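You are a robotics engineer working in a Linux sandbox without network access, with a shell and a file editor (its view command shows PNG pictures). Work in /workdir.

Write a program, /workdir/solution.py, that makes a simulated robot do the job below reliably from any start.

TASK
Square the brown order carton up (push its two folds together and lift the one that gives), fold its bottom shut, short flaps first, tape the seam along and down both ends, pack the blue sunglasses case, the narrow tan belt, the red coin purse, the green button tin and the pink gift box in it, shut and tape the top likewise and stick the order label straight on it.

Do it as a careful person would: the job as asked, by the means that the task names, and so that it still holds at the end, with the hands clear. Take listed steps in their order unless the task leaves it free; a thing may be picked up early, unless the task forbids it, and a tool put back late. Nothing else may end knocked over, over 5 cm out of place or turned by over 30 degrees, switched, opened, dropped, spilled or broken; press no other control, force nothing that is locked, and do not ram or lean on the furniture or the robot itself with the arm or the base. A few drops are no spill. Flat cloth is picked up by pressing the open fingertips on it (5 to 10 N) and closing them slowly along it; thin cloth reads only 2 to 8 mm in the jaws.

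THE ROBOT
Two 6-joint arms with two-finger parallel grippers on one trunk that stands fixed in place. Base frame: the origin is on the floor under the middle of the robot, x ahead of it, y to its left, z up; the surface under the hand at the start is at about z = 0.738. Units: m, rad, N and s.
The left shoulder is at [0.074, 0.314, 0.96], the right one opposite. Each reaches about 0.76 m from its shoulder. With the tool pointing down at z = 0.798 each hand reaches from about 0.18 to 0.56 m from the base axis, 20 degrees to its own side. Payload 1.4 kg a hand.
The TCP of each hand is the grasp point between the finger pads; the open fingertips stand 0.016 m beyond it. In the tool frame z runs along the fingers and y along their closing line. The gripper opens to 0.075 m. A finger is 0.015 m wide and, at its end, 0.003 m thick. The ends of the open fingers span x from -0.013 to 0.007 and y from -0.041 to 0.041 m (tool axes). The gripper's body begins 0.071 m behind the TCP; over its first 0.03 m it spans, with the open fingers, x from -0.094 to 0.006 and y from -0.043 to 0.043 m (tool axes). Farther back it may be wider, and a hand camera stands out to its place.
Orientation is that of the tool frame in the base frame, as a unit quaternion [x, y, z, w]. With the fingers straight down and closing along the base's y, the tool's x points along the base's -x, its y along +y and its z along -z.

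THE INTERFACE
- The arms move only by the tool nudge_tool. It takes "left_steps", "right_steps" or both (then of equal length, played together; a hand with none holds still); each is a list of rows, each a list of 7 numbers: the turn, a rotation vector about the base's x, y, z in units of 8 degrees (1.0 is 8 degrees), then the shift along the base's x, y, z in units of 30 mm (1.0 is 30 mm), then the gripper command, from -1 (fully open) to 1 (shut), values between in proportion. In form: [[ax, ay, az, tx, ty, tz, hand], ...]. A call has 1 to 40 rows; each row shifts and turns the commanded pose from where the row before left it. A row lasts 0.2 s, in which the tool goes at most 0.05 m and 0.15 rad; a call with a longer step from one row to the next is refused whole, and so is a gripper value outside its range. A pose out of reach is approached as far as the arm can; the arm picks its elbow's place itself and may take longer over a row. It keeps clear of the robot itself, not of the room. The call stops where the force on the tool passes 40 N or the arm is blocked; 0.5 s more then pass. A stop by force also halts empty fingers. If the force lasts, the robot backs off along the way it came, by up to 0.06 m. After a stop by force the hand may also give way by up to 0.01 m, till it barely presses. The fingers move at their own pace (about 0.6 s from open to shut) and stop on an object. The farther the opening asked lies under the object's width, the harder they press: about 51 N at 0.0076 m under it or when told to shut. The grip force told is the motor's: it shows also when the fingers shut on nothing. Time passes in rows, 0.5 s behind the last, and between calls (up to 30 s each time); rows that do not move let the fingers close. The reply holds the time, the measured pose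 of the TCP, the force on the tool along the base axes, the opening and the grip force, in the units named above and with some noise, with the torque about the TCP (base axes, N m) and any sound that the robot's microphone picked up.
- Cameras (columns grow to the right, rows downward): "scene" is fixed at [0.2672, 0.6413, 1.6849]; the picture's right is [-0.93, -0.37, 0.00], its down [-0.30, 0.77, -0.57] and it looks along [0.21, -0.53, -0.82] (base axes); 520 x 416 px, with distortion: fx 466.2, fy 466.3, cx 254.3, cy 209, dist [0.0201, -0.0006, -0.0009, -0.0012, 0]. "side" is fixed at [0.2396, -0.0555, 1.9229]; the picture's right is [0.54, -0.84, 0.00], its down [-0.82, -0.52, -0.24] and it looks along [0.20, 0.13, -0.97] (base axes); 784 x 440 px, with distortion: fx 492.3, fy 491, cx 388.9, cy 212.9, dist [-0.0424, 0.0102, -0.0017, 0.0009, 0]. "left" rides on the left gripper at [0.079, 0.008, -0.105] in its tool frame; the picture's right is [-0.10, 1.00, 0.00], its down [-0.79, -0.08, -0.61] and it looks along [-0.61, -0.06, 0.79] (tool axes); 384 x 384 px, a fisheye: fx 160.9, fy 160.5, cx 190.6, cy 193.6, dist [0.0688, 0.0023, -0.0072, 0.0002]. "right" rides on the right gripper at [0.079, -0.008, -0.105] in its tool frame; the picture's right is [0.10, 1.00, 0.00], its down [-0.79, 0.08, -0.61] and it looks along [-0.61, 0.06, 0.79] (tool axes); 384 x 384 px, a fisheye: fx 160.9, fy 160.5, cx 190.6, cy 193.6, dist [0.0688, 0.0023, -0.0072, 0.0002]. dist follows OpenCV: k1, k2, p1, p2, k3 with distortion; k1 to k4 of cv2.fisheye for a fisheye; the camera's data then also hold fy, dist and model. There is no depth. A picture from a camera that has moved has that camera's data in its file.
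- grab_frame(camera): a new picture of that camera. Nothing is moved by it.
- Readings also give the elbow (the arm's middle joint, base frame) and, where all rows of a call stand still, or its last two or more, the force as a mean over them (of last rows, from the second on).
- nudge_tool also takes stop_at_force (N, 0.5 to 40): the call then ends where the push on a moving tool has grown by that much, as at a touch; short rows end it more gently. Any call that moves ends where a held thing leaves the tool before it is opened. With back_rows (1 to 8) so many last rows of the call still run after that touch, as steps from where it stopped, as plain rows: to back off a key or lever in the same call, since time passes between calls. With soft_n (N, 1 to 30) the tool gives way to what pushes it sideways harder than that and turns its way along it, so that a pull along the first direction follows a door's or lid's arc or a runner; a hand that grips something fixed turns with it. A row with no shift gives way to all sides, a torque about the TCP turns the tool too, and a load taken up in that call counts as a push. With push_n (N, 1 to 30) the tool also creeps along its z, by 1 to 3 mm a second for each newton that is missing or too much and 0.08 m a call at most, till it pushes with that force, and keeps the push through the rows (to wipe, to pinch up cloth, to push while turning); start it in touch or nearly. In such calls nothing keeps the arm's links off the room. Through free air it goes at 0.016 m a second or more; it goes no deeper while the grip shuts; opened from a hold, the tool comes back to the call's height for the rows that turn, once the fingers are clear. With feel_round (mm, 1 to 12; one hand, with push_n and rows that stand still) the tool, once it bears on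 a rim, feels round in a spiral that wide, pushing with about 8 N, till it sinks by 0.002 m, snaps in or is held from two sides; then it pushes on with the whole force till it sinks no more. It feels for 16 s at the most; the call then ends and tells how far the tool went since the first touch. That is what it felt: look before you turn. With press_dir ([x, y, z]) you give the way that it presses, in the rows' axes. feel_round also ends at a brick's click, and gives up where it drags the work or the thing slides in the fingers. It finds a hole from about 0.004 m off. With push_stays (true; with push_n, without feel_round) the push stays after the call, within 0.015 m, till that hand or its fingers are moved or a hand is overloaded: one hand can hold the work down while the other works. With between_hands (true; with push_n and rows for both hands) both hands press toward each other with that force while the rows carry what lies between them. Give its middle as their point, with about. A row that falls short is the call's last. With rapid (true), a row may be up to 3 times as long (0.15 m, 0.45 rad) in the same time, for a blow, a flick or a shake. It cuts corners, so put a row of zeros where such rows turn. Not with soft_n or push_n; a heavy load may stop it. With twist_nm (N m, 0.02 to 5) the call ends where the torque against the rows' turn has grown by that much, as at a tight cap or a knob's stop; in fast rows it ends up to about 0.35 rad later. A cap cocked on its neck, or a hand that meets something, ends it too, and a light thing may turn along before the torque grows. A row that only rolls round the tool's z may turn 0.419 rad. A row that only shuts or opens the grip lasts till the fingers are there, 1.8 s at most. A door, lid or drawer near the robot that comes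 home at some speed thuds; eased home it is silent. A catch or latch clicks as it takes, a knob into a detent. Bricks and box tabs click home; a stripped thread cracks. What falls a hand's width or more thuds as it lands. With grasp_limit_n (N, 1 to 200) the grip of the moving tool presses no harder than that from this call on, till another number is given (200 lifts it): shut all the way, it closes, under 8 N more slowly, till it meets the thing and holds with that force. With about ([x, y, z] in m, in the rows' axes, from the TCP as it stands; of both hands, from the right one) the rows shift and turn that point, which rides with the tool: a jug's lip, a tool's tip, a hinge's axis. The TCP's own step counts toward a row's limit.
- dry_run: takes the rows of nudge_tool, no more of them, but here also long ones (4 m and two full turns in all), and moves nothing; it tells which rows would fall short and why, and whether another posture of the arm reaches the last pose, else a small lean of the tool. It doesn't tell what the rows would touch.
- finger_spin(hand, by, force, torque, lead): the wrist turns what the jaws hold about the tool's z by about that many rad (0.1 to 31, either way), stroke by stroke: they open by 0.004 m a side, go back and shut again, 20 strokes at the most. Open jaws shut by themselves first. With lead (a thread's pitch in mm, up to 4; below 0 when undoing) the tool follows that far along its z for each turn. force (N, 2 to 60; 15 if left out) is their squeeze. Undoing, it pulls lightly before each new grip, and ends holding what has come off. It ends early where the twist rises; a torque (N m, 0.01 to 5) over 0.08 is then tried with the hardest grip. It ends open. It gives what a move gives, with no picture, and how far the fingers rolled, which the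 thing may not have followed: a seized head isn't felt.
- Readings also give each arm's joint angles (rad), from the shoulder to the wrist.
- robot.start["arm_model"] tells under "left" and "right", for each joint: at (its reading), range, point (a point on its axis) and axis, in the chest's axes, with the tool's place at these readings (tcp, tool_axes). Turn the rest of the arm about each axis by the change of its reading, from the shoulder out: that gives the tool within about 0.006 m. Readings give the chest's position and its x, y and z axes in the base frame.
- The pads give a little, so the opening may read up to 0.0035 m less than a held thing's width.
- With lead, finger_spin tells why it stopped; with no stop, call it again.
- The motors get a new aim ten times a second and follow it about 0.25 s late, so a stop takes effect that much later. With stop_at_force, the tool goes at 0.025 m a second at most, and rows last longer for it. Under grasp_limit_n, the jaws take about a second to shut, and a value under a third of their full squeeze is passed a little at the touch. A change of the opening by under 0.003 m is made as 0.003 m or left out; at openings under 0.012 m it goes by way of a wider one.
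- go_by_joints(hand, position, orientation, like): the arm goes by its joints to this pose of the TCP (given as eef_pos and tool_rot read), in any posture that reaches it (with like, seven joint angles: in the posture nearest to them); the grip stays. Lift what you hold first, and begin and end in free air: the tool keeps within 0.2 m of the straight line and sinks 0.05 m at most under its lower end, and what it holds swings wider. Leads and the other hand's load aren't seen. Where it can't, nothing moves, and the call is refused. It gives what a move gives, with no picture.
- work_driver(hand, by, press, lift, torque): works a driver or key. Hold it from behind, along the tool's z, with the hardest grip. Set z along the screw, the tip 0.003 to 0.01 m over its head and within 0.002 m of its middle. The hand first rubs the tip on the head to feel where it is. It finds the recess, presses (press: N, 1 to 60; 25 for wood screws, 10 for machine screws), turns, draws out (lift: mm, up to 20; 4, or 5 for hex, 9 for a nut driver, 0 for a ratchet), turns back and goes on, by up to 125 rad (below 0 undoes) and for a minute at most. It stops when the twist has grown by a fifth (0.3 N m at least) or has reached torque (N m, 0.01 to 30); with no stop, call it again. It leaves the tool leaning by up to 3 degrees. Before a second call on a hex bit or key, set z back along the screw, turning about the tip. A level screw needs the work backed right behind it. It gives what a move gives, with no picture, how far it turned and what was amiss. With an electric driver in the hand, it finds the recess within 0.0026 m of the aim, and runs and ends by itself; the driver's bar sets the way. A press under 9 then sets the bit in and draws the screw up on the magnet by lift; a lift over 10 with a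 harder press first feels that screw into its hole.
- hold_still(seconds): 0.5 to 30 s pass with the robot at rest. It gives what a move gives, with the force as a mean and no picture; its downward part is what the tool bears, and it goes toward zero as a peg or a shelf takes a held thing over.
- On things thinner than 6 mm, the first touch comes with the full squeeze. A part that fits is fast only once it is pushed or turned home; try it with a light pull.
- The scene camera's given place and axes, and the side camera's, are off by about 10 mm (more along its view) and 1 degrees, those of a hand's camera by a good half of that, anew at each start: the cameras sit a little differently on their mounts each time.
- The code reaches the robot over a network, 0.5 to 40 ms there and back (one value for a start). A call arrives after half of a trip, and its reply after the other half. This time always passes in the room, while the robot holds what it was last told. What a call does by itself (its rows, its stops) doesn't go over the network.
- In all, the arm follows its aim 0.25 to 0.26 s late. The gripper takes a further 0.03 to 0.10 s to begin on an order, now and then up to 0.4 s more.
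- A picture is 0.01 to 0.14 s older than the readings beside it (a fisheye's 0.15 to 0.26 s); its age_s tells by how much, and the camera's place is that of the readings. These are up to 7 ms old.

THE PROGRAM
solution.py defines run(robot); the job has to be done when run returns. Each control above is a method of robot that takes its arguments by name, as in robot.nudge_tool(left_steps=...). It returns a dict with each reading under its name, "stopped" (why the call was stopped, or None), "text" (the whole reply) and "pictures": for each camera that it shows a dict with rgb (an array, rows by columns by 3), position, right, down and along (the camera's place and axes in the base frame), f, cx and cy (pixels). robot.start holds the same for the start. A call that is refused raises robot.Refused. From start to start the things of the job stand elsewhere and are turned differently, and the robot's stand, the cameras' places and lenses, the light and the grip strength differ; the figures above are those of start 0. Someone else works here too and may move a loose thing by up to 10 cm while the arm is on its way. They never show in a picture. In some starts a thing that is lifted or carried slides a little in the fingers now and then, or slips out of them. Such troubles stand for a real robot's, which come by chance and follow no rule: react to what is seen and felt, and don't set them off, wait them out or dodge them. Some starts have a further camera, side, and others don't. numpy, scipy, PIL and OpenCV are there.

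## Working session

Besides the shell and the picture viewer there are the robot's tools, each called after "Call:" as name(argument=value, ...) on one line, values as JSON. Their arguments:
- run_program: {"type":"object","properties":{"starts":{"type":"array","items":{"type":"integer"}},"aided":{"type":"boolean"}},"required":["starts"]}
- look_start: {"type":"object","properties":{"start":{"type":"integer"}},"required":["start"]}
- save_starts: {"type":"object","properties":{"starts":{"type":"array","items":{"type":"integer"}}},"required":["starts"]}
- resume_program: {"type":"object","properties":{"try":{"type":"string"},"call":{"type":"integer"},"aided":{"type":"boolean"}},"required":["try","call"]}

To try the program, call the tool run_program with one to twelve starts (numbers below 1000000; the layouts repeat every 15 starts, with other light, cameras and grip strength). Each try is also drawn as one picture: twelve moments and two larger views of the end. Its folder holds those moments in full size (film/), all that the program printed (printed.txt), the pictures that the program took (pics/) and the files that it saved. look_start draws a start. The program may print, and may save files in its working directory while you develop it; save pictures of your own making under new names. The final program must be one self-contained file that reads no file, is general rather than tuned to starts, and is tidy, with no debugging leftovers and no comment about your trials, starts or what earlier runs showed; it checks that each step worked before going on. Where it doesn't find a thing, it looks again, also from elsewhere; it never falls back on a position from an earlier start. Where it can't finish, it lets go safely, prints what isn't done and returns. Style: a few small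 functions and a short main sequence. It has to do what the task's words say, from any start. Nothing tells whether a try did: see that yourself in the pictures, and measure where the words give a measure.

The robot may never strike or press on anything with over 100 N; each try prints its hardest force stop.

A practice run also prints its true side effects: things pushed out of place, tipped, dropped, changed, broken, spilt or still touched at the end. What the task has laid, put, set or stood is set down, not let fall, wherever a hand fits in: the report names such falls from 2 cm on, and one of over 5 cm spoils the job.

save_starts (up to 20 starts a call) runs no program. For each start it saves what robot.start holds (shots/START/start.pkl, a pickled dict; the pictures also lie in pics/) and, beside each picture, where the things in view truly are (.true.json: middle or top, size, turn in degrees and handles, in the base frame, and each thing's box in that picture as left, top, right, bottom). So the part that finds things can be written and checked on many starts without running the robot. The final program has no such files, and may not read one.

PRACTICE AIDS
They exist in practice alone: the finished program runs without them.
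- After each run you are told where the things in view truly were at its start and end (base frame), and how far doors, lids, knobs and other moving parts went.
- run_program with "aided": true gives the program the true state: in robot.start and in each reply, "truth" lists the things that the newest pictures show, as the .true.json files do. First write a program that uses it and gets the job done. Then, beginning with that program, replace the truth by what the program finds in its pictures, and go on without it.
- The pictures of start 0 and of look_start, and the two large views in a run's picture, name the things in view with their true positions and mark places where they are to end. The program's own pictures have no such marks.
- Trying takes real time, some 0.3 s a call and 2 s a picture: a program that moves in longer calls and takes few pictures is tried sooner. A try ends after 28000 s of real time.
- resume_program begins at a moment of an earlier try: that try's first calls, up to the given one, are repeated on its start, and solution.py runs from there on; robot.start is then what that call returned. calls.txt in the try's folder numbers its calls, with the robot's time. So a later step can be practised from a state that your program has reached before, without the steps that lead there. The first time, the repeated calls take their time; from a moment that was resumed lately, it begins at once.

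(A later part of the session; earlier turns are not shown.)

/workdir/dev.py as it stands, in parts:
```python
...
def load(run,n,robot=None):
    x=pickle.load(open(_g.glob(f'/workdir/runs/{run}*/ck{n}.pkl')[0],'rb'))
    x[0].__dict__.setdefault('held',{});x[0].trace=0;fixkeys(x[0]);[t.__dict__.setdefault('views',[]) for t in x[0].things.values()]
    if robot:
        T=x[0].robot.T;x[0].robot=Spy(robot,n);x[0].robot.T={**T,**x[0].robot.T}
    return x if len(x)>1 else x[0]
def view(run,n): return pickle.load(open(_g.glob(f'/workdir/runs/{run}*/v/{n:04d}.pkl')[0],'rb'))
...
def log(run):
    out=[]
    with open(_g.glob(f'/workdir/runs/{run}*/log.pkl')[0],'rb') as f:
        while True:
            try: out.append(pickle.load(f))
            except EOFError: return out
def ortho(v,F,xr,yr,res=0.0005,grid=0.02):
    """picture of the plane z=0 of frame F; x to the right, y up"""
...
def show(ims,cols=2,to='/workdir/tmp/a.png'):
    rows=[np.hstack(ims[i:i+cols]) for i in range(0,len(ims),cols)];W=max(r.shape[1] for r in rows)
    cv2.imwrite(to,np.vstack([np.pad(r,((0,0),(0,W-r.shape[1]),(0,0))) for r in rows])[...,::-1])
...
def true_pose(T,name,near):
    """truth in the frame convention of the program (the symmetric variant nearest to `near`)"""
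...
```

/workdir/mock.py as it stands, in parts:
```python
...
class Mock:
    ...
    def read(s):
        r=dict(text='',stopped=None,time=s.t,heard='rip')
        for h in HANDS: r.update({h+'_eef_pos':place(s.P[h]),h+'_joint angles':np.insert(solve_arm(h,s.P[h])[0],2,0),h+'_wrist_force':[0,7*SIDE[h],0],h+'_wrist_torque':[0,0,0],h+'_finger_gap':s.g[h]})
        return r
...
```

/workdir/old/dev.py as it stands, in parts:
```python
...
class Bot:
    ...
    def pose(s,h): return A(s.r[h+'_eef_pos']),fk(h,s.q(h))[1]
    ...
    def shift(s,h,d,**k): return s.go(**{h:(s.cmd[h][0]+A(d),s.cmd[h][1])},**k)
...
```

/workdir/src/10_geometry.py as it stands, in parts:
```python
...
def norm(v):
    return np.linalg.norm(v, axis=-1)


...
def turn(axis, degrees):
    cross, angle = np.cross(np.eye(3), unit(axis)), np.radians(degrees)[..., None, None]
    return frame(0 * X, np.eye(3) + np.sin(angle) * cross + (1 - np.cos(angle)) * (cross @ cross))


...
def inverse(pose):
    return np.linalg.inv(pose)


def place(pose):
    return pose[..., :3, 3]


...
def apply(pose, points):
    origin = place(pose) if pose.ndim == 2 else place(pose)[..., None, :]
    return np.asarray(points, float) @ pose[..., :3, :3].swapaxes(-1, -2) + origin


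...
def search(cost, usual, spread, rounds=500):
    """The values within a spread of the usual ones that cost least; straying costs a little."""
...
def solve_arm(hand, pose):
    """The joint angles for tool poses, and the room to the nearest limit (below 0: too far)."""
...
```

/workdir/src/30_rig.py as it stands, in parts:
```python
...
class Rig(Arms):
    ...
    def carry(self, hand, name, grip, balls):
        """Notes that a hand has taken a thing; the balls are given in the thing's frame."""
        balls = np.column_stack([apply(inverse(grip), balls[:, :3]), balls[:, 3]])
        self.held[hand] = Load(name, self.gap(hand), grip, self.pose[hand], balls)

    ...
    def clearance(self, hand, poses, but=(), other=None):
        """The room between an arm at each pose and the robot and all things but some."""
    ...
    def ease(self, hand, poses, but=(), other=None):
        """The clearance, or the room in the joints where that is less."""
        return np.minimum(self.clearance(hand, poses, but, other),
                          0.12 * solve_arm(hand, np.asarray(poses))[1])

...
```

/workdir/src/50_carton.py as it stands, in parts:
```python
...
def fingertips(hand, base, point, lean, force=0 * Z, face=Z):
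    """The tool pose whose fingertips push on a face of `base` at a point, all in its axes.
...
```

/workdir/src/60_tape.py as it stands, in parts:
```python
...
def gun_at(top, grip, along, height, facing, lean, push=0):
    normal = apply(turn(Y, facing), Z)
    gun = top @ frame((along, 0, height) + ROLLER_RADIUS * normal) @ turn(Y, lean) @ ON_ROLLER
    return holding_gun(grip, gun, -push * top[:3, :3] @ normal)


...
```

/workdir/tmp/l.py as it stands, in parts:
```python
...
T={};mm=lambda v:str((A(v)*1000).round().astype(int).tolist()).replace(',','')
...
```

```bash
cd /workdir && sed -n '/STEP 8/,/STEP 10/p' runs/093_start72/out.txt | cut -c1-200; sed -n '/STEP 16/,/STEP 17/p' runs/093_start81/out.txt | cut -c1-200; ./py tmp/l.py 093_start81 858 876 g | cut -c1-150
```

```text
STEP 8 packing the sunglasses case
  see 380 sunglasses case 0.85  [0.43  0.471] -44  moved 3 err [-2  2  0] [ 0.   0.  -0.1]
  [0.75]  [0.75]  see 383 sunglasses case 0.80  [0.43  0.471] -44  moved 1 err [-3  2  0] [ 0.   0.  -0.2]
  # 386 ['stopped in row 6 (left hand): the held thing left the tool; the commanded pose is now the measured one']
TROUBLE 386 a move was stopped: stopped in row 6 (left hand): the held thing left the tool; the commanded pose is now the measured one ['pack', 'move', '_play2', '_play2', 'play']
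386   state L[-3 -2  0] R[0 1 1] | lbf=90 lw=88 [0.537, -0.004, 0.799] -94.0 90 
Trying again: a move was stopped: stopped in row 6 (left hand): the held thing left the tool; the commanded pose is now the measured one.
  see 394 sunglasses case 0.93  [0.424 0.473] -44  moved 6 err [-1  3  0] [ 0.  0. -0.]
  [0.73]  [0.73]  see 397 sunglasses case 0.83  [0.425 0.474] -41  moved 1 err [0 4 0] [0.  0.  2.7]
  see 406 carton 0.72  [0.454 0.011] 85 skew -6 moved 9 err [ 4 -3  0] [-0.   0.  -4.5]
409 DONE pack L[-2  1 -2] R[0 0 0] | lw=88 rbf=90 [0.54, -0.005, 0.799] -94.0 90 
    case[-33 -43  16] t3
CK 409 t=704
STEP 9 packing the belt
  see 415 belt 0.89  [0.404 0.376] -5  moved 3 err [-3 -1  0] [ 0.   0.  -2.4]
  [0.96]  [0.96]  see 418 belt 0.89  [0.403 0.377] -10  moved 2 err [-4  0  0] [ 0.   0.  -2.7]
  see 427 carton 0.74  [0.453 0.01 ] 87 skew -6 moved 2 err [ 0 -3  0] [-0.   0.  -2.3]
430 DONE pack L[-3  2 -2] R[-2  1 -1] | bbf=90 rbf=90 [0.541, -0.012, 0.799] -94.0 90 
    case[-32 -43  16] t3 belt[-58  40  13] t0
CK 430 t=746
STEP 10 packing the gift box
STEP 16 taping the top
  see 782 carton 0.65  [0.435 0.055] 156 skew -1 moved 1 err [-4 -2 -1] [-0.  -0.  -0.2]
  see 788 tape gun 0.87  [ 0.514 -0.176] 9  moved 7 err [-2 -1  0] [0. 0. 1.]
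  [0.79]  [0.80]  see 791 tape gun 0.82  [ 0.514 -0.174] 8  moved 2 err [-2  1  0] [0.  0.  0.2]
  see 804 tape gun 0.76  [ 0.452 -0.245] 71  moved 4 err [ 0 -2  0] [0.  0.  0.7]
  [0.77]  [0.77]  see 807 tape gun 0.75  [ 0.453 -0.244] 70  moved 1 err [ 1 -1  0] [0.  0.  0.2]
  [0.73]  see 815 tape 0.73  [ 0.579 -0.015] 157  moved 2 
  [0.66]  [0.65]  see 815 carton 0.65  [0.435 0.056] 156 skew -2 moved 1 err [-4 -1 -1] [-0.  -0.  -0.6]
  # 821 ['heard: rip']
  # 822 ['heard: rip, snap, rip']
  # 823 ['heard: rip']
  # 825 ['heard: rip']
  # 827 ['heard: rip, rip']
  # 830 ['heard: rip, rip']
  # 831 ['heard: rip']
  # 834 ['heard: rip']
  # 835 ['heard: rip']
  # 838 ['heard: rip']
  # 839 ['heard: rip, snap, rip, rip']
  # 841 ['heard: snap']
851 DONE use_gun L[ 0  0 -3] R[ 1 -1 -1] | btf=90 fbf=90 ftf=90 lbf=89 ltf=94 lw=87 rtf=89 [0.466, 0.14, 0.866] -26.0 105 
CK 851 t=1530
  see 857 tape gun 0.82  [ 0.452 -0.24 ] 74  moved 4 
  [0.78]  [0.78]  see 860 tape gun 0.80  [ 0.452 -0.24 ] 74  moved 0 err [-3  1  0] [0.  0.  1.7]
  see 873 tape gun 0.83  [ 0.504 -0.183] 9  moved 17 
873 DONE return_gun L[ 0  1 -4] R[-3 -2 -1] | btf=90 fbf=89 ftf=90 lbf=89 ltf=94 lw=87 rbf=89 rtf=89 [0.465, 0.141, 0.866] -25.0 105 
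CK 873 t=1559
  # 874 ['heard: thud']
  see 879 carton 0.75  [0.401 0.132] 161 skew -3 moved 83 err [-4 -1 -1] [-0.  -0.  -0.3]
  see 890 carton 0.75  [0.452 0.041] 98 skew -5 moved 14 err [-4  1 -1] [-0.  -0.  -1.3]
890 DONE bring_carton L[1 1 0] R[0 0 0] | btf=90 ftf=90 lbf=89 ltf=93 lw=87 rtf=89 [0.532, 0.039, 0.802] -84.0 90 
CK 890 t=1595
  tape [1.   1.   0.86 1.  ]
896 DONE tape_shut L[-1  0  0] R[-2  0  0] | btf=90 ftf=90 lbf=89 ltf=93 lw=87 rtf=89 [0.532, 0.039, 0.802] -84.0 90 
CK 896 t=1601
STEP 17 taking the label
858 L[0 -59 57] F[-1 0 -4] R[-153 500 -103] F[-1 0 0] ltf=94 lw=87 | C [1 -10 33] [0 0 1]
861 L[0 -59 57] F[0 0 -4] R[-149 472 -179] F[0 0 1] ltf=94 lw=87 | C [1 -10 33] [0 0 1]
862 L[0 -59 57] F[0 -1 -3] R[-150 470 -179] F[1 0 1] ltf=94 lw=87 | C [2 -10 33] [0 0 1]
863 L[0 -59 57] F[-1 -1 -3] R[-151 470 -169] F[0 0 -6] ltf=94 lw=87 | C [2 -10 33] [0 0 1]
864 L[0 -59 57] F[0 0 -5] R[15 272 -166] F[2 1 -3] ltf=94 lw=87 | C [2 -10 33] [0 0 1]
865 L[0 -59 57] F[0 0 -3] R[21 276 -178] F[2 2 1] ltf=94 lw=87 | C [2 -10 33] [0 0 1]
866 L[0 -59 57] F[1 -1 -3] R[19 273 -179] F[2 1 1] ltf=94 lw=87 | C [2 -10 33] [0 0 1]
867 L[0 -59 57] F[0 0 -3] R[41 289 -106] F[0 0 -1] ltf=94 lw=87 | C [2 -10 33] [0 0 1]
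868 L[0 -59 57] F[0 -1 -3] R[-59 322 -1] F[-3 -1 -1] ltf=94 lw=87 | C [2 -10 33] [0 0 1]
871 L[0 -59 57] F[0 0 -5] R[-37 271 12] F[2 4 0] ltf=94 lw=87 | C [2 -10 33] [0 0 1]
874 L[119 -83 201] F[0 0 0] R[-37 271 12] F[2 4 -1] ltf=93 | C [60 -57 1] [0 0 6]
```

```bash
cd /workdir && cat > tmp/a.py <<'E'
from dev import *
import glob
for d in sorted(glob.glob('runs/09[13]_start*')):
    d=d[5:];L=log(d);txt=open(f'runs/{d}/out.txt').read().split('\n')
    for n in [int(l.split()[0]) for l in txt if 'DONE use_gun' in l]:
        rig=load(d,n);T=inverse(rig.things['carton'].pose@TOP)
        E=[e for e in L if n-25<e['n']<=n and e['r']['left_wrist_force'][2]>10 and e['opening'][LEFT]==0]
        F=T@E[-1]['felt'][LEFT]@FINGERTIP;F0=T@E[0]['felt'][LEFT]@FINGERTIP
        print(d,n,(place(F0)*1000).round(),(place(F)*1000).round(),'up in tool',F[2,:3].round(2),'Fz max %.0f'%max(e['r']['left_wrist_force'][2] for e in E),'end',[e for e in L if e['n']==n][0]['r']['left_wrist_force'][2])
E
./py tmp/a.py;  ./py tmp/l.py 093_start81 832 849 g | cut -c1-150
```

```text
091_start55 244 [-29. -44.  -1.] [-30. -42.   1.] up in tool [-0.41 -0.51 -0.75] Fz max 24 end 1.4
091_start55 580 [-27. -46.  -2.] [-28. -46.  -1.] up in tool [-0.41 -0.51 -0.76] Fz max 26 end -1.7
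091_start56 254 [-30. -44.  -3.] [-30. -42.  -2.] up in tool [-0.42 -0.49 -0.76] Fz max 21 end 0.0
091_start56 404 [-30. -45.  -2.] [-29. -42.  -2.] up in tool [-0.41 -0.5  -0.77] Fz max 19 end -0.2
091_start57 244 [-29. -47.  -5.] [-30. -45.  -5.] up in tool [-0.41 -0.49 -0.77] Fz max 20 end -1.2
091_start58 254 [-18. -49.  -2.] [-17. -47.  -2.] up in tool [-0.38 -0.65 -0.66] Fz max 22 end -1.0
091_start58 647 [ -8. -52.  -2.] [ -8. -51.  -2.] up in tool [-0.4  -0.76 -0.51] Fz max 20 end -1.1
091_start59 243 [-34. -46.  -6.] [-34. -46.  -5.] up in tool [-0.42 -0.51 -0.75] Fz max 20 end -1.2
091_start59 591 [-30. -47.  -6.] [-31. -47.  -5.] up in tool [-0.41 -0.52 -0.75] Fz max 19 end -1.0
091_start60 243 [-25. -45.  -1.] [-25. -44.  -0.] up in tool [-0.41 -0.54 -0.74] Fz max 22 end 0.1
091_start60 638 [-21. -49.   0.] [-20. -49.   0.] up in tool [-0.39 -0.64 -0.66] Fz max 22 end -0.8
091_start61 274 [-35. -46.  -4.] [-36. -43.  -4.] up in tool [-0.4  -0.6  -0.69] Fz max 21 end -0.6
091_start62 265 [-29. -44.  -4.] [-29. -42.  -4.] up in tool [-0.41 -0.5  -0.76] Fz max 21 end -0.7
091_start62 601 [-30. -42.  -4.] [-30. -40.  -4.] up in tool [-0.41 -0.5  -0.76] Fz max 23 end -1.4
091_start63 288 [-26. -46.  -2.] [-26. -45.  -2.] up in tool [-0.41 -0.56 -0.72] Fz max 22 end -1.4
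091_start64 258 [-27. -42.  -2.] [-27. -41.  -2.] up in tool [-0.41 -0.5  -0.76] Fz max 22 end -1.5
091_start64 639 [-17. -43.  -3.] [-17. -43.  -3.] up in tool [-0.39 -0.64 -0.66] Fz max 24 end -0.3
091_start65 257 [-31. -46.  -3.] [-31. -44.  -3.] up in tool [-0.41 -0.5  -0.76] Fz max 22 end -1.0
091_start65 604 [-29. -47.  -3.] [-28. -46.  -3.] up in tool [-0.41 -0.49 -0.77] Fz max 22 end -0.8
093_start67 260 [-31. -47.  -3.] [-30. -46.  -2.] up in tool [-0.39 -0.58 -0.72] Fz max 20 end -1.0
093_start67 688 [-31. -47.  -3.] [-31. -46.  -3.] up in tool [-0.42 -0.56 -0.72] Fz max 22 end -1.4
093_start68 260 [-27. -44.  -3.] [-27. -41.  -3.] up in tool [-0.41 -0.52 -0.75] Fz max 20 end 0.1
093_start68 676 [-27. -40.  -3.] [-27. -38.  -3.] up in tool [-0.41 -0.5  -0.77] Fz max 20 end -1.0
093_start70 260 [-29. -42.  -1.] [-30. -40.  -0.] up in tool [-0.41 -0.52 -0.75] Fz max 24 end -1.7
093_start70 643 [-25. -42.  -1.] [-26. -42.  -1.] up in tool [-0.42 -0.51 -0.75] Fz max 24 end -1.3
093_start71 260 [-28. -42.  -3.] [-28. -40.  -2.] up in tool [-0.41 -0.5  -0.76] Fz max 21 end -0.8
093_start71 676 [-28. -41.  -2.] [-27. -39.  -2.] up in tool [-0.4  -0.5  -0.77] Fz max 20 end -1.7
093_start72 250 [-26. -44.  -5.] [-26. -43.  -5.] up in tool [-0.39 -0.5  -0.77] Fz max 20 end 0.0
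093_start72 659 [-28. -51.  -6.] [-28. -50.  -5.] up in tool [-0.41 -0.55 -0.73] Fz max 19 end -1.3
093_start73 249 [-25. -44.  -2.] [-24. -42.  -2.] up in tool [-0.4  -0.56 -0.73] Fz max 23 end 1.9
093_start74 248 [-27. -47.  -5.] [-28. -46.  -6.] up in tool [-0.4  -0.49 -0.77] Fz max 19 end -0.8
093_start74 630 [-23. -45.  -6.] [-23. -44.  -5.] up in tool [-0.4  -0.48 -0.78] Fz max 18 end -0.9
093_start76 260 [-21. -45.  -3.] [-21. -44.  -2.] up in tool [-0.39 -0.58 -0.71] Fz max 23 end -1.9
093_start76 677 [-31. -45.  -3.] [-31. -43.  -3.] up in tool [-0.4  -0.58 -0.71] Fz max 23 end -1.0
093_start78 249 [-28. -50.  -1.] [-28. -48.  -0.] up in tool [-0.4  -0.69 -0.6 ] Fz max 22 end -0.4
093_start78 669 [-28. -48.  -1.] [-28. -48.  -1.] up in tool [-0.39 -0.59 -0.71] Fz max 23 end -0.9
093_start79 248 [-28. -43.  -2.] [-28. -41.  -2.] up in tool [-0.41 -0.5  -0.76] Fz max 21 end -0.2
093_start79 664 [-24. -47.  -3.] [-24. -45.  -3.] up in tool [-0.41 -0.49 -0.77] Fz max 21 end -0.9
093_start81 261 [-18. -46.  -3.] [-19. -45.  -3.] up in tool [-0.39 -0.57 -0.72] Fz max 20 end -1.8
093_start81 409 [-15. -48.  -3.] [-15. -47.  -3.] up in tool [-0.4  -0.61 -0.69] Fz max 21 end -0.5
093_start81 851 [  1. -60.  -5.] [  1. -58.  -5.] up in tool [-0.34 -0.76 -0.55] Fz max 21 end -2.8
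832 L[-1 -56 62] F[3 2 -1] R[60 3 17] F[0 -1 6] ltf=94 lw=87 | C [-3 -3 1] [0 0 1]
833 L[1 -60 -5] F[0 0 20] R[60 3 17] F[0 -1 5] ltf=94 lw=87 | C [-3 -3 1] [0 0 1]
834 L[1 -60 -5] F[1 0 19] R[99 2 18] F[-1 1 6] ltf=94 lw=87 | C [-3 -3 1] [0 0 1]
835 L[1 -60 -5] F[0 1 20] R[127 -5 16] F[0 3 -3] ltf=94 lw=87 | C [-3 -3 1] [0 0 1]
836 L[1 -60 -5] F[0 1 19] R[142 -4 7] F[0 1 -3] ltf=94 lw=87 | C [-3 -3 1] [0 0 1]
837 L[1 -59 -5] F[-1 1 18] R[133 -2 -6] F[2 0 -3] ltf=94 lw=87 | C [-3 -3 1] [0 0 1]
838 L[4 -58 -6] F[-4 1 20] R[125 -2 -10] F[8 -1 -3] ltf=94 lw=87 | C [-3 -3 1] [0 0 1]
839 L[4 -58 -6] F[-3 1 20] R[128 -4 -76] F[9 0 -1] ltf=94 lw=87 | C [-3 -3 1] [0 0 1]
840 L[1 -58 -5] F[-1 -2 21] R[137 -5 -80] F[0 -1 -6] ltf=94 lw=87 | C [-3 -3 1] [0 0 1]
841 L[1 -58 -5] F[-2 -2 21] R[195 -2 43] F[0 0 -5] ltf=94 lw=87 | C [-3 -3 1] [0 0 1]
842 L[0 -57 1] F[0 1 -1] R[195 -2 43] F[0 -1 -5] ltf=94 lw=87 | C [-3 -3 1] [0 0 1]
843 L[-1 -59 8] F[-3 -2 -3] R[195 -2 43] F[-1 -1 -6] ltf=94 lw=87 | C [-4 -5 5] [0 0 1]
844 L[-1 -59 17] F[0 1 -4] R[195 -2 43] F[0 -1 -5] ltf=94 lw=87 | C [-4 -6 10] [0 0 1]
845 L[-1 -60 28] F[-2 0 -4] R[195 -2 43] F[1 0 -6] ltf=94 lw=87 | C [-3 -8 16] [0 0 1]
846 L[-1 -60 57] F[-1 0 -4] R[195 -2 43] F[0 0 -6] ltf=94 lw=87 | C [0 -10 33] [0 0 1]
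847 L[0 -59 57] F[-1 1 -3] R[-173 122 -16] F[0 0 -3] ltf=94 lw=87 | C [1 -10 33] [0 0 1]
848 L[0 -59 57] F[0 0 -4] R[-174 121 -65] F[1 0 -3] ltf=94 lw=87 | C [1 -10 33] [0 0 1]
849 L[0 -59 57] F[-1 0 -3] R[-175 120 -75] F[2 0 -1] ltf=94 lw=87 | C [1 -10 33] [0 0 1]
```

```bash
cd /workdir && cat > tmp/a.py <<'E'
from dev import *
for d,n in (('093_start81',851),('091_start58',647),('093_start78',249),('091_start60',638),('091_start64',639),('093_start79',248)):
    rig=load(d,n);top=rig.things['carton'].pose@TOP;grip=SECOND_GRIP
    rig.reading['right_finger_gap']=.021;rig.carry(RIGHT,'tape gun',grip,GUN_BALLS);rig.opening[LEFT]=0
    late = np.array([gun_at(top, grip, *station[:4]) for station in (MIDDLE[-1], *NEAR_END)])
    def H(x,y,yaw,sway,lean): return fingertips(LEFT, top, (x, y, .003), turn(Z, yaw) @ turn(X, sway) @ turn(Y, -lean))
    def cr(*v): return max(0,ROOMY-rig.ease(LEFT,H(*v),['carton'],late).min())
    print(d,place(top))
    for u,s in (((-0.03, -0.04, 150, -30, 30), (0.06, 0.02, 60, 20, 12)),((-0.03, -0.05, 150, -25, 30), (0.08, 0.022, 90, 10, 14)),((-0.03, -0.05, 150, -15, 25), (0.08, 0.022, 120, 15, 20))):
        v=search(cr,u,s);print('  ',v,'%.0f'%(1000*(ROOMY-cr(*v))),(inverse(top)@H(*v))[2,:3].round(2),'%.2f'%solve_arm(LEFT,H(*v))[1],'%.0f'%(1000*rig.clearance(LEFT,H(*v),['carton'])))
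E
./py tmp/a.py
```

```text
093_start81 [0.435 0.056 0.859]
   [  0.004  -0.06  161.546 -50.     32.055] 23 [-0.34 -0.77 -0.54] 0.54 108
   [  0.044  -0.072 151.909 -34.874  40.913] 24 [-0.54 -0.57 -0.62] 0.65 109
   [  0.035  -0.072 144.667 -29.483  45.   ] 23 [-0.62 -0.49 -0.62] 0.65 109
091_start58 [0.474 0.024 0.844]
   [ -0.006  -0.058 154.053 -47.767  35.614] 30 [-0.39 -0.74 -0.55] 0.35 109
   [  0.015  -0.072 134.69  -32.619  44.   ] 30 [-0.59 -0.54 -0.61] 0.36 109
   [  0.018  -0.072 130.385 -30.     45.   ] 29 [-0.61 -0.5  -0.61] 0.32 109
093_start78 [0.438 0.021 0.92 ]
   [ -0.026  -0.048 161.591 -42.329  30.745] 30 [-0.38 -0.67 -0.64] 0.54 189
   [ -0.006  -0.063 139.889 -29.549  37.414] 30 [-0.53 -0.49 -0.69] 0.32 183
   [  0.003  -0.065 137.327 -21.421  42.202] 30 [-0.63 -0.37 -0.69] 0.59 177
091_start60 [0.436 0.02  0.843]
   [ -0.021  -0.048 164.025 -40.932  32.461] 30 [-0.41 -0.66 -0.64] 0.71 109
   [ -0.01   -0.06  158.668 -32.304  35.04 ] 30 [-0.49 -0.53 -0.69] 0.79 109
   [ -0.002  -0.065 141.171 -24.078  40.748] 30 [-0.6  -0.41 -0.69] 0.76 109
091_start64 [0.442 0.027 0.843]
   [ -0.017  -0.048 164.496 -46.594  31.842] 30 [-0.36 -0.73 -0.58] 0.62 109
   [ -0.004  -0.067 153.38  -29.249  38.297] 30 [-0.54 -0.49 -0.68] 0.78 109
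   [ -0.009  -0.063 144.56  -26.36   44.981] 30 [-0.63 -0.44 -0.63] 0.71 109
093_start79 [0.438 0.023 0.936]
   [ -0.028  -0.04  152.068 -31.03   29.634] 30 [-0.42 -0.52 -0.74] 0.41 193
   [ -0.031  -0.05  150.563 -24.931  30.675] 30 [-0.46 -0.42 -0.78] 0.45 193
   [ -0.04   -0.054 153.697 -21.818  32.536] 30 [-0.5  -0.37 -0.78] 0.58 193
```

```bash
cd /workdir && ls runs/093_start81/v | grep -E "^03[12]"; grep -B4 "tape \[0.69" runs/093_start70/out.txt | cut -c1-100; cat > tmp/a.py <<'E'
from dev import *
ims=[]
for d,n in (('093_start81',319),('093_start81',322)):
    v=view(d,n);top=v.things['carton'].pose@TOP;edge=top @ turn(Z, 90 - 90 * SIDE[v.hand]) @ shift(END)
    ims+=[v.rgb,cv2.resize(ortho(v,edge,(-.13,.01),(-.07,.07)),(384,384)),cv2.resize(ortho(v,edge@turn(Y,90),(-.01,.13),(-.07,.07)),(384,384))]
show(ims,3)
E
./py tmp/a.py
```

```text
0313.pkl
0313.png
0316.pkl
0316.png
0319.pkl
0319.png
0322.pkl
0322.png
0323.png
0326.pkl
0326.png
0329.pkl
0329.png
  see 288 carton 0.76  [0.436 0.019] 160 skew 2 moved 4 err [-2  0  0] [0.  0.  2.3]
  see 299 carton 0.79  [0.44  0.014] 91 skew 1 moved 6 
299 DONE bring_carton L[-2 -2 -1] R[-2  1  0] | bbf=90 fbf=90 lbf=93 lw=87 rbf=90 [0.356, 0.031, 0.8
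CK 299 t=514
  tape [0.69 1.   0.83 1.  ]
```

View /workdir/tmp/a.png

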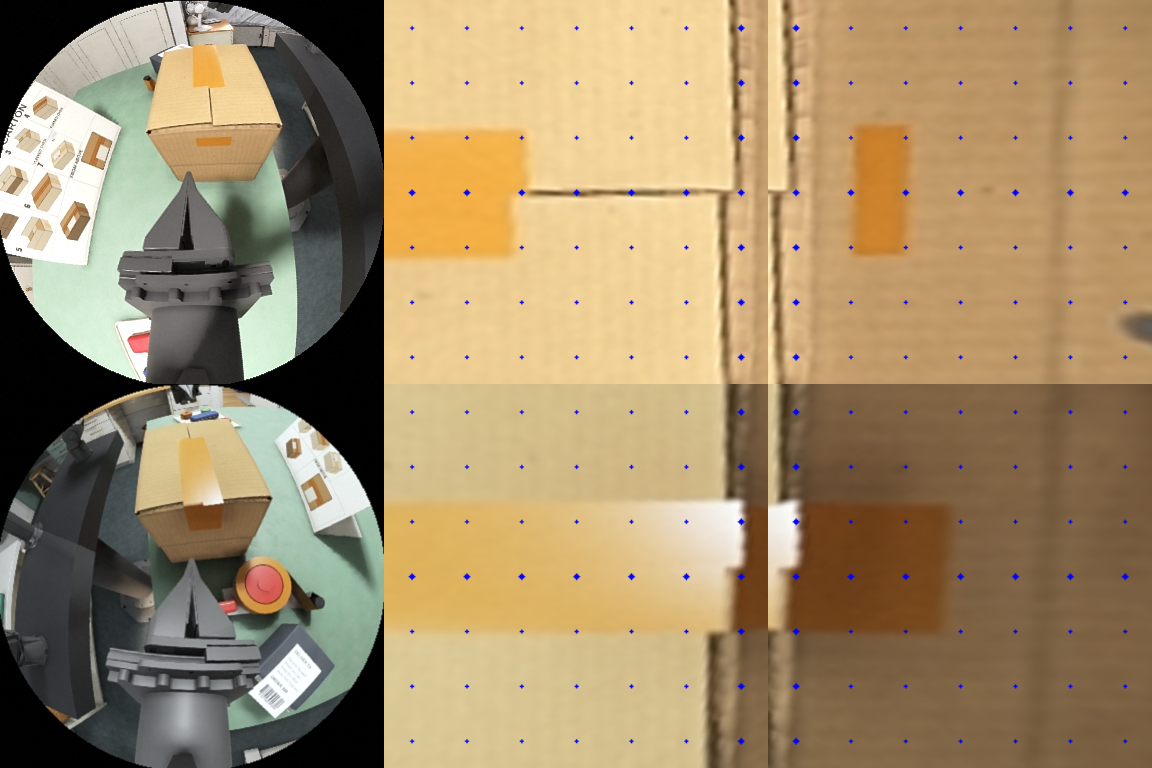

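```bash
cd /workdir && cat > tmp/tp.py <<'E'
"""strip pictures of every taping in the runs"""
from dev import *
import glob
ims=[]
for d in sorted(sum((glob.glob(f'runs/{r}_start*') for r in sys.argv[1:]),[])):
    d=d[5:];txt=open(f'runs/{d}/out.txt').read().split('\n')
    for i,l in enumerate(txt):
        if l.startswith('  tape'):
            w=txt[i+1].split();n=int(w[1] if w[0]=='TROUBLE' else w[0]);p=[]
            for m in (n,n-3):
                v=view(d,m);top=v.things['carton'].pose@TOP;edge=top @ turn(Z, 90 - 90 * SIDE[v.hand]) @ shift(END)
                p.append(np.hstack([ortho(v,edge,(-END,0),(-.035,.035),.0011,0),ortho(v,edge@turn(Y,90),(0,.075),(-.035,.035),.0011,0)]))
            im=np.hstack([p[0][::-1,::-1],p[1]]).copy();cv2.putText(im,d[-2:]+' %d'%n,(150,10),0,.4,(0,0,255));ims.append(np.pad(im,((1,1),(2,2),(0,0))))
show(ims,3)
E
./py tmp/tp.py 091 093; ./py tmp/l.py 093_start81 229 252 g | cut -c1-150;  sed -n '/STEP 5/,/DONE use_gun/p' runs/093_start81/out.txt | grep -E "#|tape "|tr '\n' ' '
```

```text
229 L[65 -1 -3] F[1 0 17] R[-152 16 -75] F[-4 -2 -3] lbf=93 lw=87 rbf=95 | C [-2 0 1] [0 0 -1]
230 L[64 -1 -4] F[2 -1 19] R[-137 11 -73] F[-6 -2 -3] lbf=93 lw=87 rbf=95 | C [-1 0 1] [0 0 -2]
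231 L[63 0 -2] F[5 -2 17] R[-125 12 -72] F[-10 1 -4] lbf=93 lw=87 rbf=95 | C [-1 0 1] [0 0 -2]
232 L[63 0 -2] F[4 -1 18] R[-122 16 -13] F[-5 4 -7] lbf=93 lw=87 rbf=95 | C [-1 0 1] [0 0 -2]
233 L[64 -1 -3] F[2 0 18] R[-133 13 -3] F[0 2 -6] lbf=93 lw=87 rbf=95 | C [-1 0 1] [0 0 -1]
234 L[64 -1 -4] F[0 0 18] R[-128 13 19] F[3 2 -6] lbf=93 lw=87 rbf=95 | C [-1 0 1] [0 0 -1]
235 L[64 -1 -4] F[1 -1 17] R[-126 12 18] F[-5 -2 0] lbf=93 lw=87 rbf=95 | C [-1 0 1] [0 0 -1]
236 L[64 -1 -4] F[-1 -1 17] R[-126 16 12] F[-7 -1 4] lbf=93 lw=87 rbf=95 | C [-1 0 1] [0 0 -1]
237 L[64 -1 -4] F[1 -1 18] R[-55 9 17] F[-3 -2 8] lbf=93 lw=87 rbf=95 | C [-1 0 1] [0 0 -1]
238 L[98 0 52] F[-1 0 -1] R[-54 9 17] F[-3 0 8] lbf=93 lw=87 rbf=95 | C [-1 0 1] [0 0 -1]
239 L[281 -326 89] F[1 1 2] R[-53 8 17] F[-3 0 7] lbf=93 lw=87 rbf=95 | C [-1 0 1] [0 0 -1]
240 L[282 -326 89] F[0 0 1] R[14 14 16] F[-2 -2 6] lbf=93 lw=87 rbf=95 | C [-1 0 1] [0 0 -1]
241 L[282 -326 89] F[0 0 0] R[61 17 16] F[-2 0 6] lbf=93 lw=87 rbf=95 | C [-1 0 1] [0 0 -1]
242 L[-21 -43 67] F[3 0 -1] R[61 17 16] F[-1 0 6] lbf=93 lw=87 rbf=95 | C [-1 0 1] [0 0 -1]
243 L[-18 -46 -3] F[-1 -1 20] R[61 17 16] F[0 0 6] lbf=93 lw=87 rbf=95 | C [-1 0 1] [0 0 -2]
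244 L[-18 -45 -3] F[-1 0 20] R[99 18 16] F[-2 1 6] lbf=93 lw=87 rbf=95 | C [-1 0 1] [0 0 -2]
245 L[-18 -45 -3] F[-1 0 20] R[134 14 9] F[0 -1 -3] lbf=93 lw=87 rbf=95 | C [-1 0 1] [0 0 -2]
246 L[-18 -45 -3] F[-1 -1 20] R[141 11 7] F[-1 0 -2] lbf=93 lw=87 rbf=95 | C [-1 0 1] [0 0 -2]
247 L[-18 -45 -3] F[-2 0 20] R[133 12 -7] F[2 -1 -3] lbf=93 lw=87 rbf=95 | C [-1 0 1] [0 0 -2]
248 L[-16 -44 -4] F[-3 0 20] R[124 13 -6] F[9 -1 -2] lbf=93 lw=87 rbf=95 | C [-2 1 1] [0 0 -1]
249 L[-16 -44 -4] F[-4 -1 19] R[123 13 -70] F[9 0 -1] lbf=93 lw=87 rbf=95 | C [-3 0 1] [0 0 -1]
250 L[-19 -45 -3] F[-2 -2 19] R[136 11 -80] F[0 -1 -5] lbf=93 lw=87 rbf=95 | C [-3 0 1] [0 0 -1]
251 L[-19 -45 -3] F[-1 0 19] R[195 13 44] F[-1 1 -6] lbf=93 lw=87 rbf=95 | C [-3 0 1] [0 0 -1]
252 L[-21 -44 6] F[3 1 0] R[195 13 44] F[1 2 -5] lbf=93 lw=87 rbf=95 | C [-3 0 1] [0 0 -1]
  see 198 tape gun 0.92  [ 0.515 -0.17 ] 8  moved 3 err [-8 -1  0] [0.  0.  0.1]   [0.79]  [0.81]  see 201 tape gun 0.85  [ 0.515 -0.169] 8  moved 1 err [-8 -1  0] [ 0.   0.  -0.7]   see 214 tape gun 0.77  [ 0.465 -0.218] 66  moved 7 err [1 0 0] [0.  0.  0.7]   [0.77]  [0.77]  see 217 tape gun 0.77  [ 0.466 -0.218] 66  moved 1 err [1 0 0] [0.  0.  0.4]   [0.73]  see 225 tape 0.73  [0.598 0.021] 160  moved 13    # 232 ['heard: rip']   # 236 ['heard: rip']   # 237 ['heard: rip']   # 240 ['heard: rip, rip']   # 241 ['heard: rip']   # 245 ['heard: snap']   # 249 ['heard: rip']   # 251 ['heard: snap'] 
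```

View /workdir/tmp/a.png

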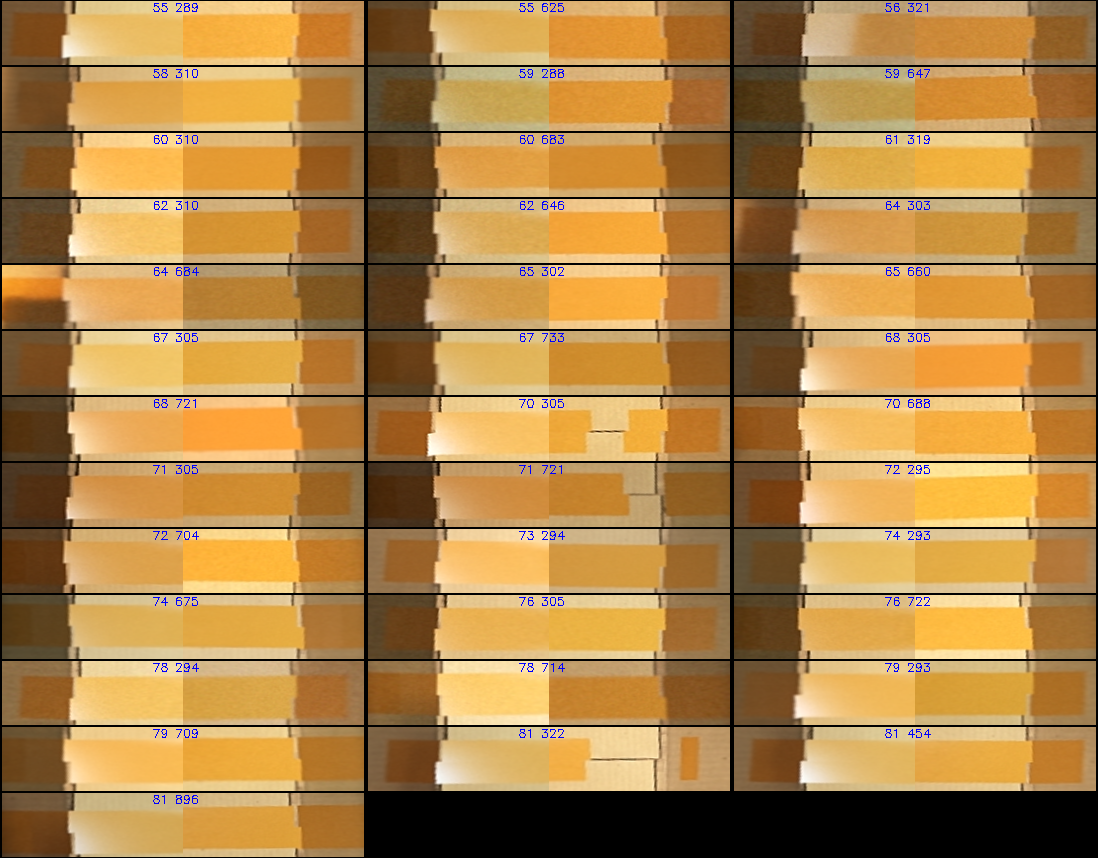

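```bash
cd /workdir && cat > tmp/a.py <<'E'
from dev import *
import glob
for d in sorted(glob.glob('runs/09[13]_start*')):
    d=d[5:];L=log(d);txt=open(f'runs/{d}/out.txt').read().split('\n')
    for l in txt:
        if ' tape 0' not in l or 'NO' in l: continue
        n=int(l.split('see')[1].split()[0]);mv=l.split('moved')[1].split()[0]
        m=min(int(k.split()[0]) for k in txt if 'DONE use_gun' in k and int(k.split()[0])>n);rig=load(d,m);T=inverse(rig.things['carton'].pose@TOP)
        E=[e for e in L if n<e['n']<m];o=[]
        for x in (.005,.06,.103):
            R=[place(T@e['felt'][RIGHT]@inverse(SECOND_GRIP)@ROLLER) for e in E];i=min(range(len(E)),key=lambda i:norm(R[i]-[x,0,.015])+i*1e-3)
            e=E[i];g=e['truth'].get('red tape gun');G=T@e['felt'][RIGHT]@inverse(SECOND_GRIP)
            o.append('%4.0f%3.0f%3.0f F%2.0f %s'%(*R[i]*1000,e['r']['right_wrist_force'][2],'r'*str(e['r'].get('heard')).count('rip')))
            if x==.06:
                TT={};[TT.update(k['truth']) for k in L if k['n']<=e['n']];Ct=inverse(true_pose(TT,'carton',rig.things['carton'].pose)@TOP)
                tr='true %s h %s'%tuple((apply(Ct,[g['centre'],g['handles'][0]])*1000).round().astype(int)) if g and g.get('handles') else '';tr+=' tilt %.0f'%deg(G[2,2])
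        print(d[-2:],n,'mv%2s'%mv,*['%-17s'%k for k in o],'next x %.0f'%(1000*R[i+1][0]),tr)
E
./py tmp/a.py
```

```text
55 212 mv12    7 12 13 F 5 rr   62 16 12 F 3 r   103 15 13 F 4 r  next x 122 true [118   7 149] h [195   7 206] tilt -0
55 548 mv12   10 14 14 F 5 rr   65 15 13 F 6 r   101 15 14 F 4 r  next x 121 true [116   7 150] h [192   7 206] tilt 0
56 222 mv19   12 22 16 F 6 rr   64 22 15 F 4 r   102 23 15 F 5 r  next x 125 true [114   6 152] h [189   6 211] tilt 4
56 372 mv19   10 19 11 F 6 rr   60 23 11 F 5 r    99 22 12 F 3 r  next x 127 true [116   3 152] h [190   5 211] tilt 2
57 212 mv 1   10  0 15 F 6 rr   63  4 14 F 6 r   102  4 15 F 4 r  next x 127 true [119  11 151] h [194  17 209] tilt -2
58 222 mv 8   10  9 16 F 5 rr   62 13 15 F 6 r   100 13 15 F 6 r  next x 120 true [117  10 151] h [193  12 208] tilt -1
58 615 mv 2    8  3 16 F 6 rr   65  4 15 F 4 rr  100  5 15 F 4 r  next x 121 true [112   5 152] h [187   4 210] tilt 0
59 211 mv 5    8 -3 11 F 6 rrr   63 -1 11 F 5 r    99 -1 11 F 4 r  next x 121 true [114   1 150] h [189   5 208] tilt -1
59 559 mv 6   10 -5 13 F 5 rr   64 -2 11 F 6 r   103 -2 12 F 7 r  next x 121 true [113   1 150] h [189   0 208] tilt -1
60 211 mv 8    6  8 13 F 3 rr   63 11 13 F 4 r    96  9 13 F 5 r  next x 122 true [118   6 151] h [192   5 210] tilt 0
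60 606 mv14   10 15 14 F 7 rr   64 21 13 F 5 r   102 19 14 F 3 r  next x 120 true [117   6 151] h [192   9 209] tilt 3
61 242 mv 0   13 -3 18 F 8 rr   67  1 18 F 6 r   101  4 18 F 6 r  next x 121 true [118   6 151] h [194   9 209] tilt 1
62 233 mv 1   12  2 15 F 6 rr   63  5 14 F 6 r   101  4 14 F 6 r  next x 120 true [114  10 150] h [190  12 207] tilt -0
62 569 mv 5    8  7 14 F 5 rrr   61 11 14 F 4 rr  100  8 14 F 4 r  next x 121 true [111   3 151] h [187   3 209] tilt 0
63 256 mv 1    7 -1 11 F 6 rr   60  2 10 F 3 rr  102  2 11 F 5 r  next x 119 true [113   4 151] h [188   5 209] tilt 0
64 226 mv 8    8  6 14 F 6 rr   63 14 13 F 7 rr   99 11 13 F 5 r  next x 124 true [120  14 151] h [195  16 209] tilt 0
64 607 mv 3    7  4 13 F 4 rr   62  7 13 F 6 rr  101  8 13 F 5 r  next x 123 true [116   2 150] h [192   1 207] tilt 0
65 225 mv 7    9  8 14 F 7 rr   64 11 13 F 7 r   101 10 13 F 6 r  next x 119 true [118  12 150] h [194  15 208] tilt -0
65 572 mv 2   12  2 15 F 7 rr   64  5 13 F 5 r   102  6 13 F 5 r  next x 120 true [115   3 150] h [191   3 207] tilt -1
67 224 mv 1   12  0 14 F 6 rr   62  4 12 F 5 r   101  4 13 F 5 r  next x 123 true [115   4 150] h [192   6 206] tilt -0
67 652 mv 1   12  1 15 F 6 rr   65  5 13 F 5 r   100  3 14 F 5 r  next x 123 true [116   3 150] h [193   3 207] tilt -0
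68 224 mv 3   10  4 13 F 4 rr   61  7 13 F 5 r   100  7 14 F 5 r  next x 122 true [116   7 150] h [193  10 206] tilt 1
68 640 mv10    8 12 13 F 5 rr   63 14 13 F 4 r    99 13 13 F 6 r  next x 122 true [117   8 150] h [193   7 207] tilt 0
70 224 mv17   10 18 14 F 5 rr   62 22 13 F 2 r    99 21 13 F 3    next x 121 true [117   9 151] h [193   7 207] tilt 3
70 607 mv16    6 18 10 F 6 r    61 19  9 F 6 rr  100 20  9 F 4 r  next x 123 true [115   8 151] h [191   6 208] tilt -0
71 224 mv 5   15  5 13 F 6 rr   65 10 11 F 6 r   103  9 12 F 4 r  next x 125 true [117  13 151] h [192  17 208] tilt -1
71 640 mv 8   12 11 12 F 6 rr   64 13 10 F 5 r    98 15 11 F 4 r  next x 123 true [116  12 151] h [191  13 209] tilt -1
72 214 mv 2   11  4 11 F 6 rr   61  5 11 F 4 rr  104  6 11 F 3 r  next x 122 true [115   7 151] h [191   9 208] tilt -1
72 623 mv 5   10 -2 10 F 5 rr   60 -0 10 F 5 r    99 -0 10 F 5 r  next x 122 true [113   6 151] h [188   7 210] tilt -1
73 213 mv10    8 11 13 F 6 rr   63 12 12 F 6 rr  101 13 13 F 5 r  next x 121 true [119   8 150] h [195   9 208] tilt 0
74 212 mv 2   10  5 11 F 7 rr   62  5 10 F 6 rr  102  5 10 F 3 r  next x 121 true [110   7 151] h [186   7 208] tilt 0
74 594 mv 1   11  2 11 F 6 rr   64  3 10 F 5 rr  101  2 10 F 3 r  next x 119 true [109   0 151] h [184   0 210] tilt -1
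76 224 mv 4   12  5 15 F 5 rr   65  8 14 F 5 r   100  8 15 F 4 r  next x 123 true [117   9 150] h [193  10 207] tilt 1
76 641 mv 1   10  1 14 F 5 rr   63  4 13 F 7 r   100  4 14 F 6 r  next x 123 true [117   3 150] h [194   3 206] tilt -0
78 213 mv 3    9  4 14 F 4 rr   64  8 14 F 5 rr  100  8 14 F 3 r  next x 121 true [119   8 150] h [194   7 208] tilt 1
78 633 mv 3   10  3 12 F 4 rr   64  6 12 F 4 r   100  7 12 F 5 r  next x 121 true [119   3 151] h [194   1 209] tilt 1
79 212 mv 7    9 10 14 F 6 rr   60 12 13 F 5 r   101 11 13 F 2 r  next x 124 true [117  12 152] h [193  14 210] tilt -1
79 628 mv 7    8  8 12 F 5 rr   62 11 12 F 6 rr  101 10 12 F 3 r  next x 129 true [118  11 152] h [192  12 211] tilt -1
81 225 mv13   14 14 16 F 6 rr   61 17 16 F 6 r    99 18 16 F 6    next x 134 true [118  21 151] h [192  23 209] tilt -1
81 373 mv 6   11  5 16 F 5 rr   63 10 16 F 5 rr  100 11 16 F 5 r  next x 128 true [121  17 151] h [196  21 210] tilt -2
81 815 mv 2   10 -0 17 F 6 rr   60  3 17 F 5 r    99  2 18 F 6 r  next x 127 true [115  14 152] h [190  16 210] tilt -3
```

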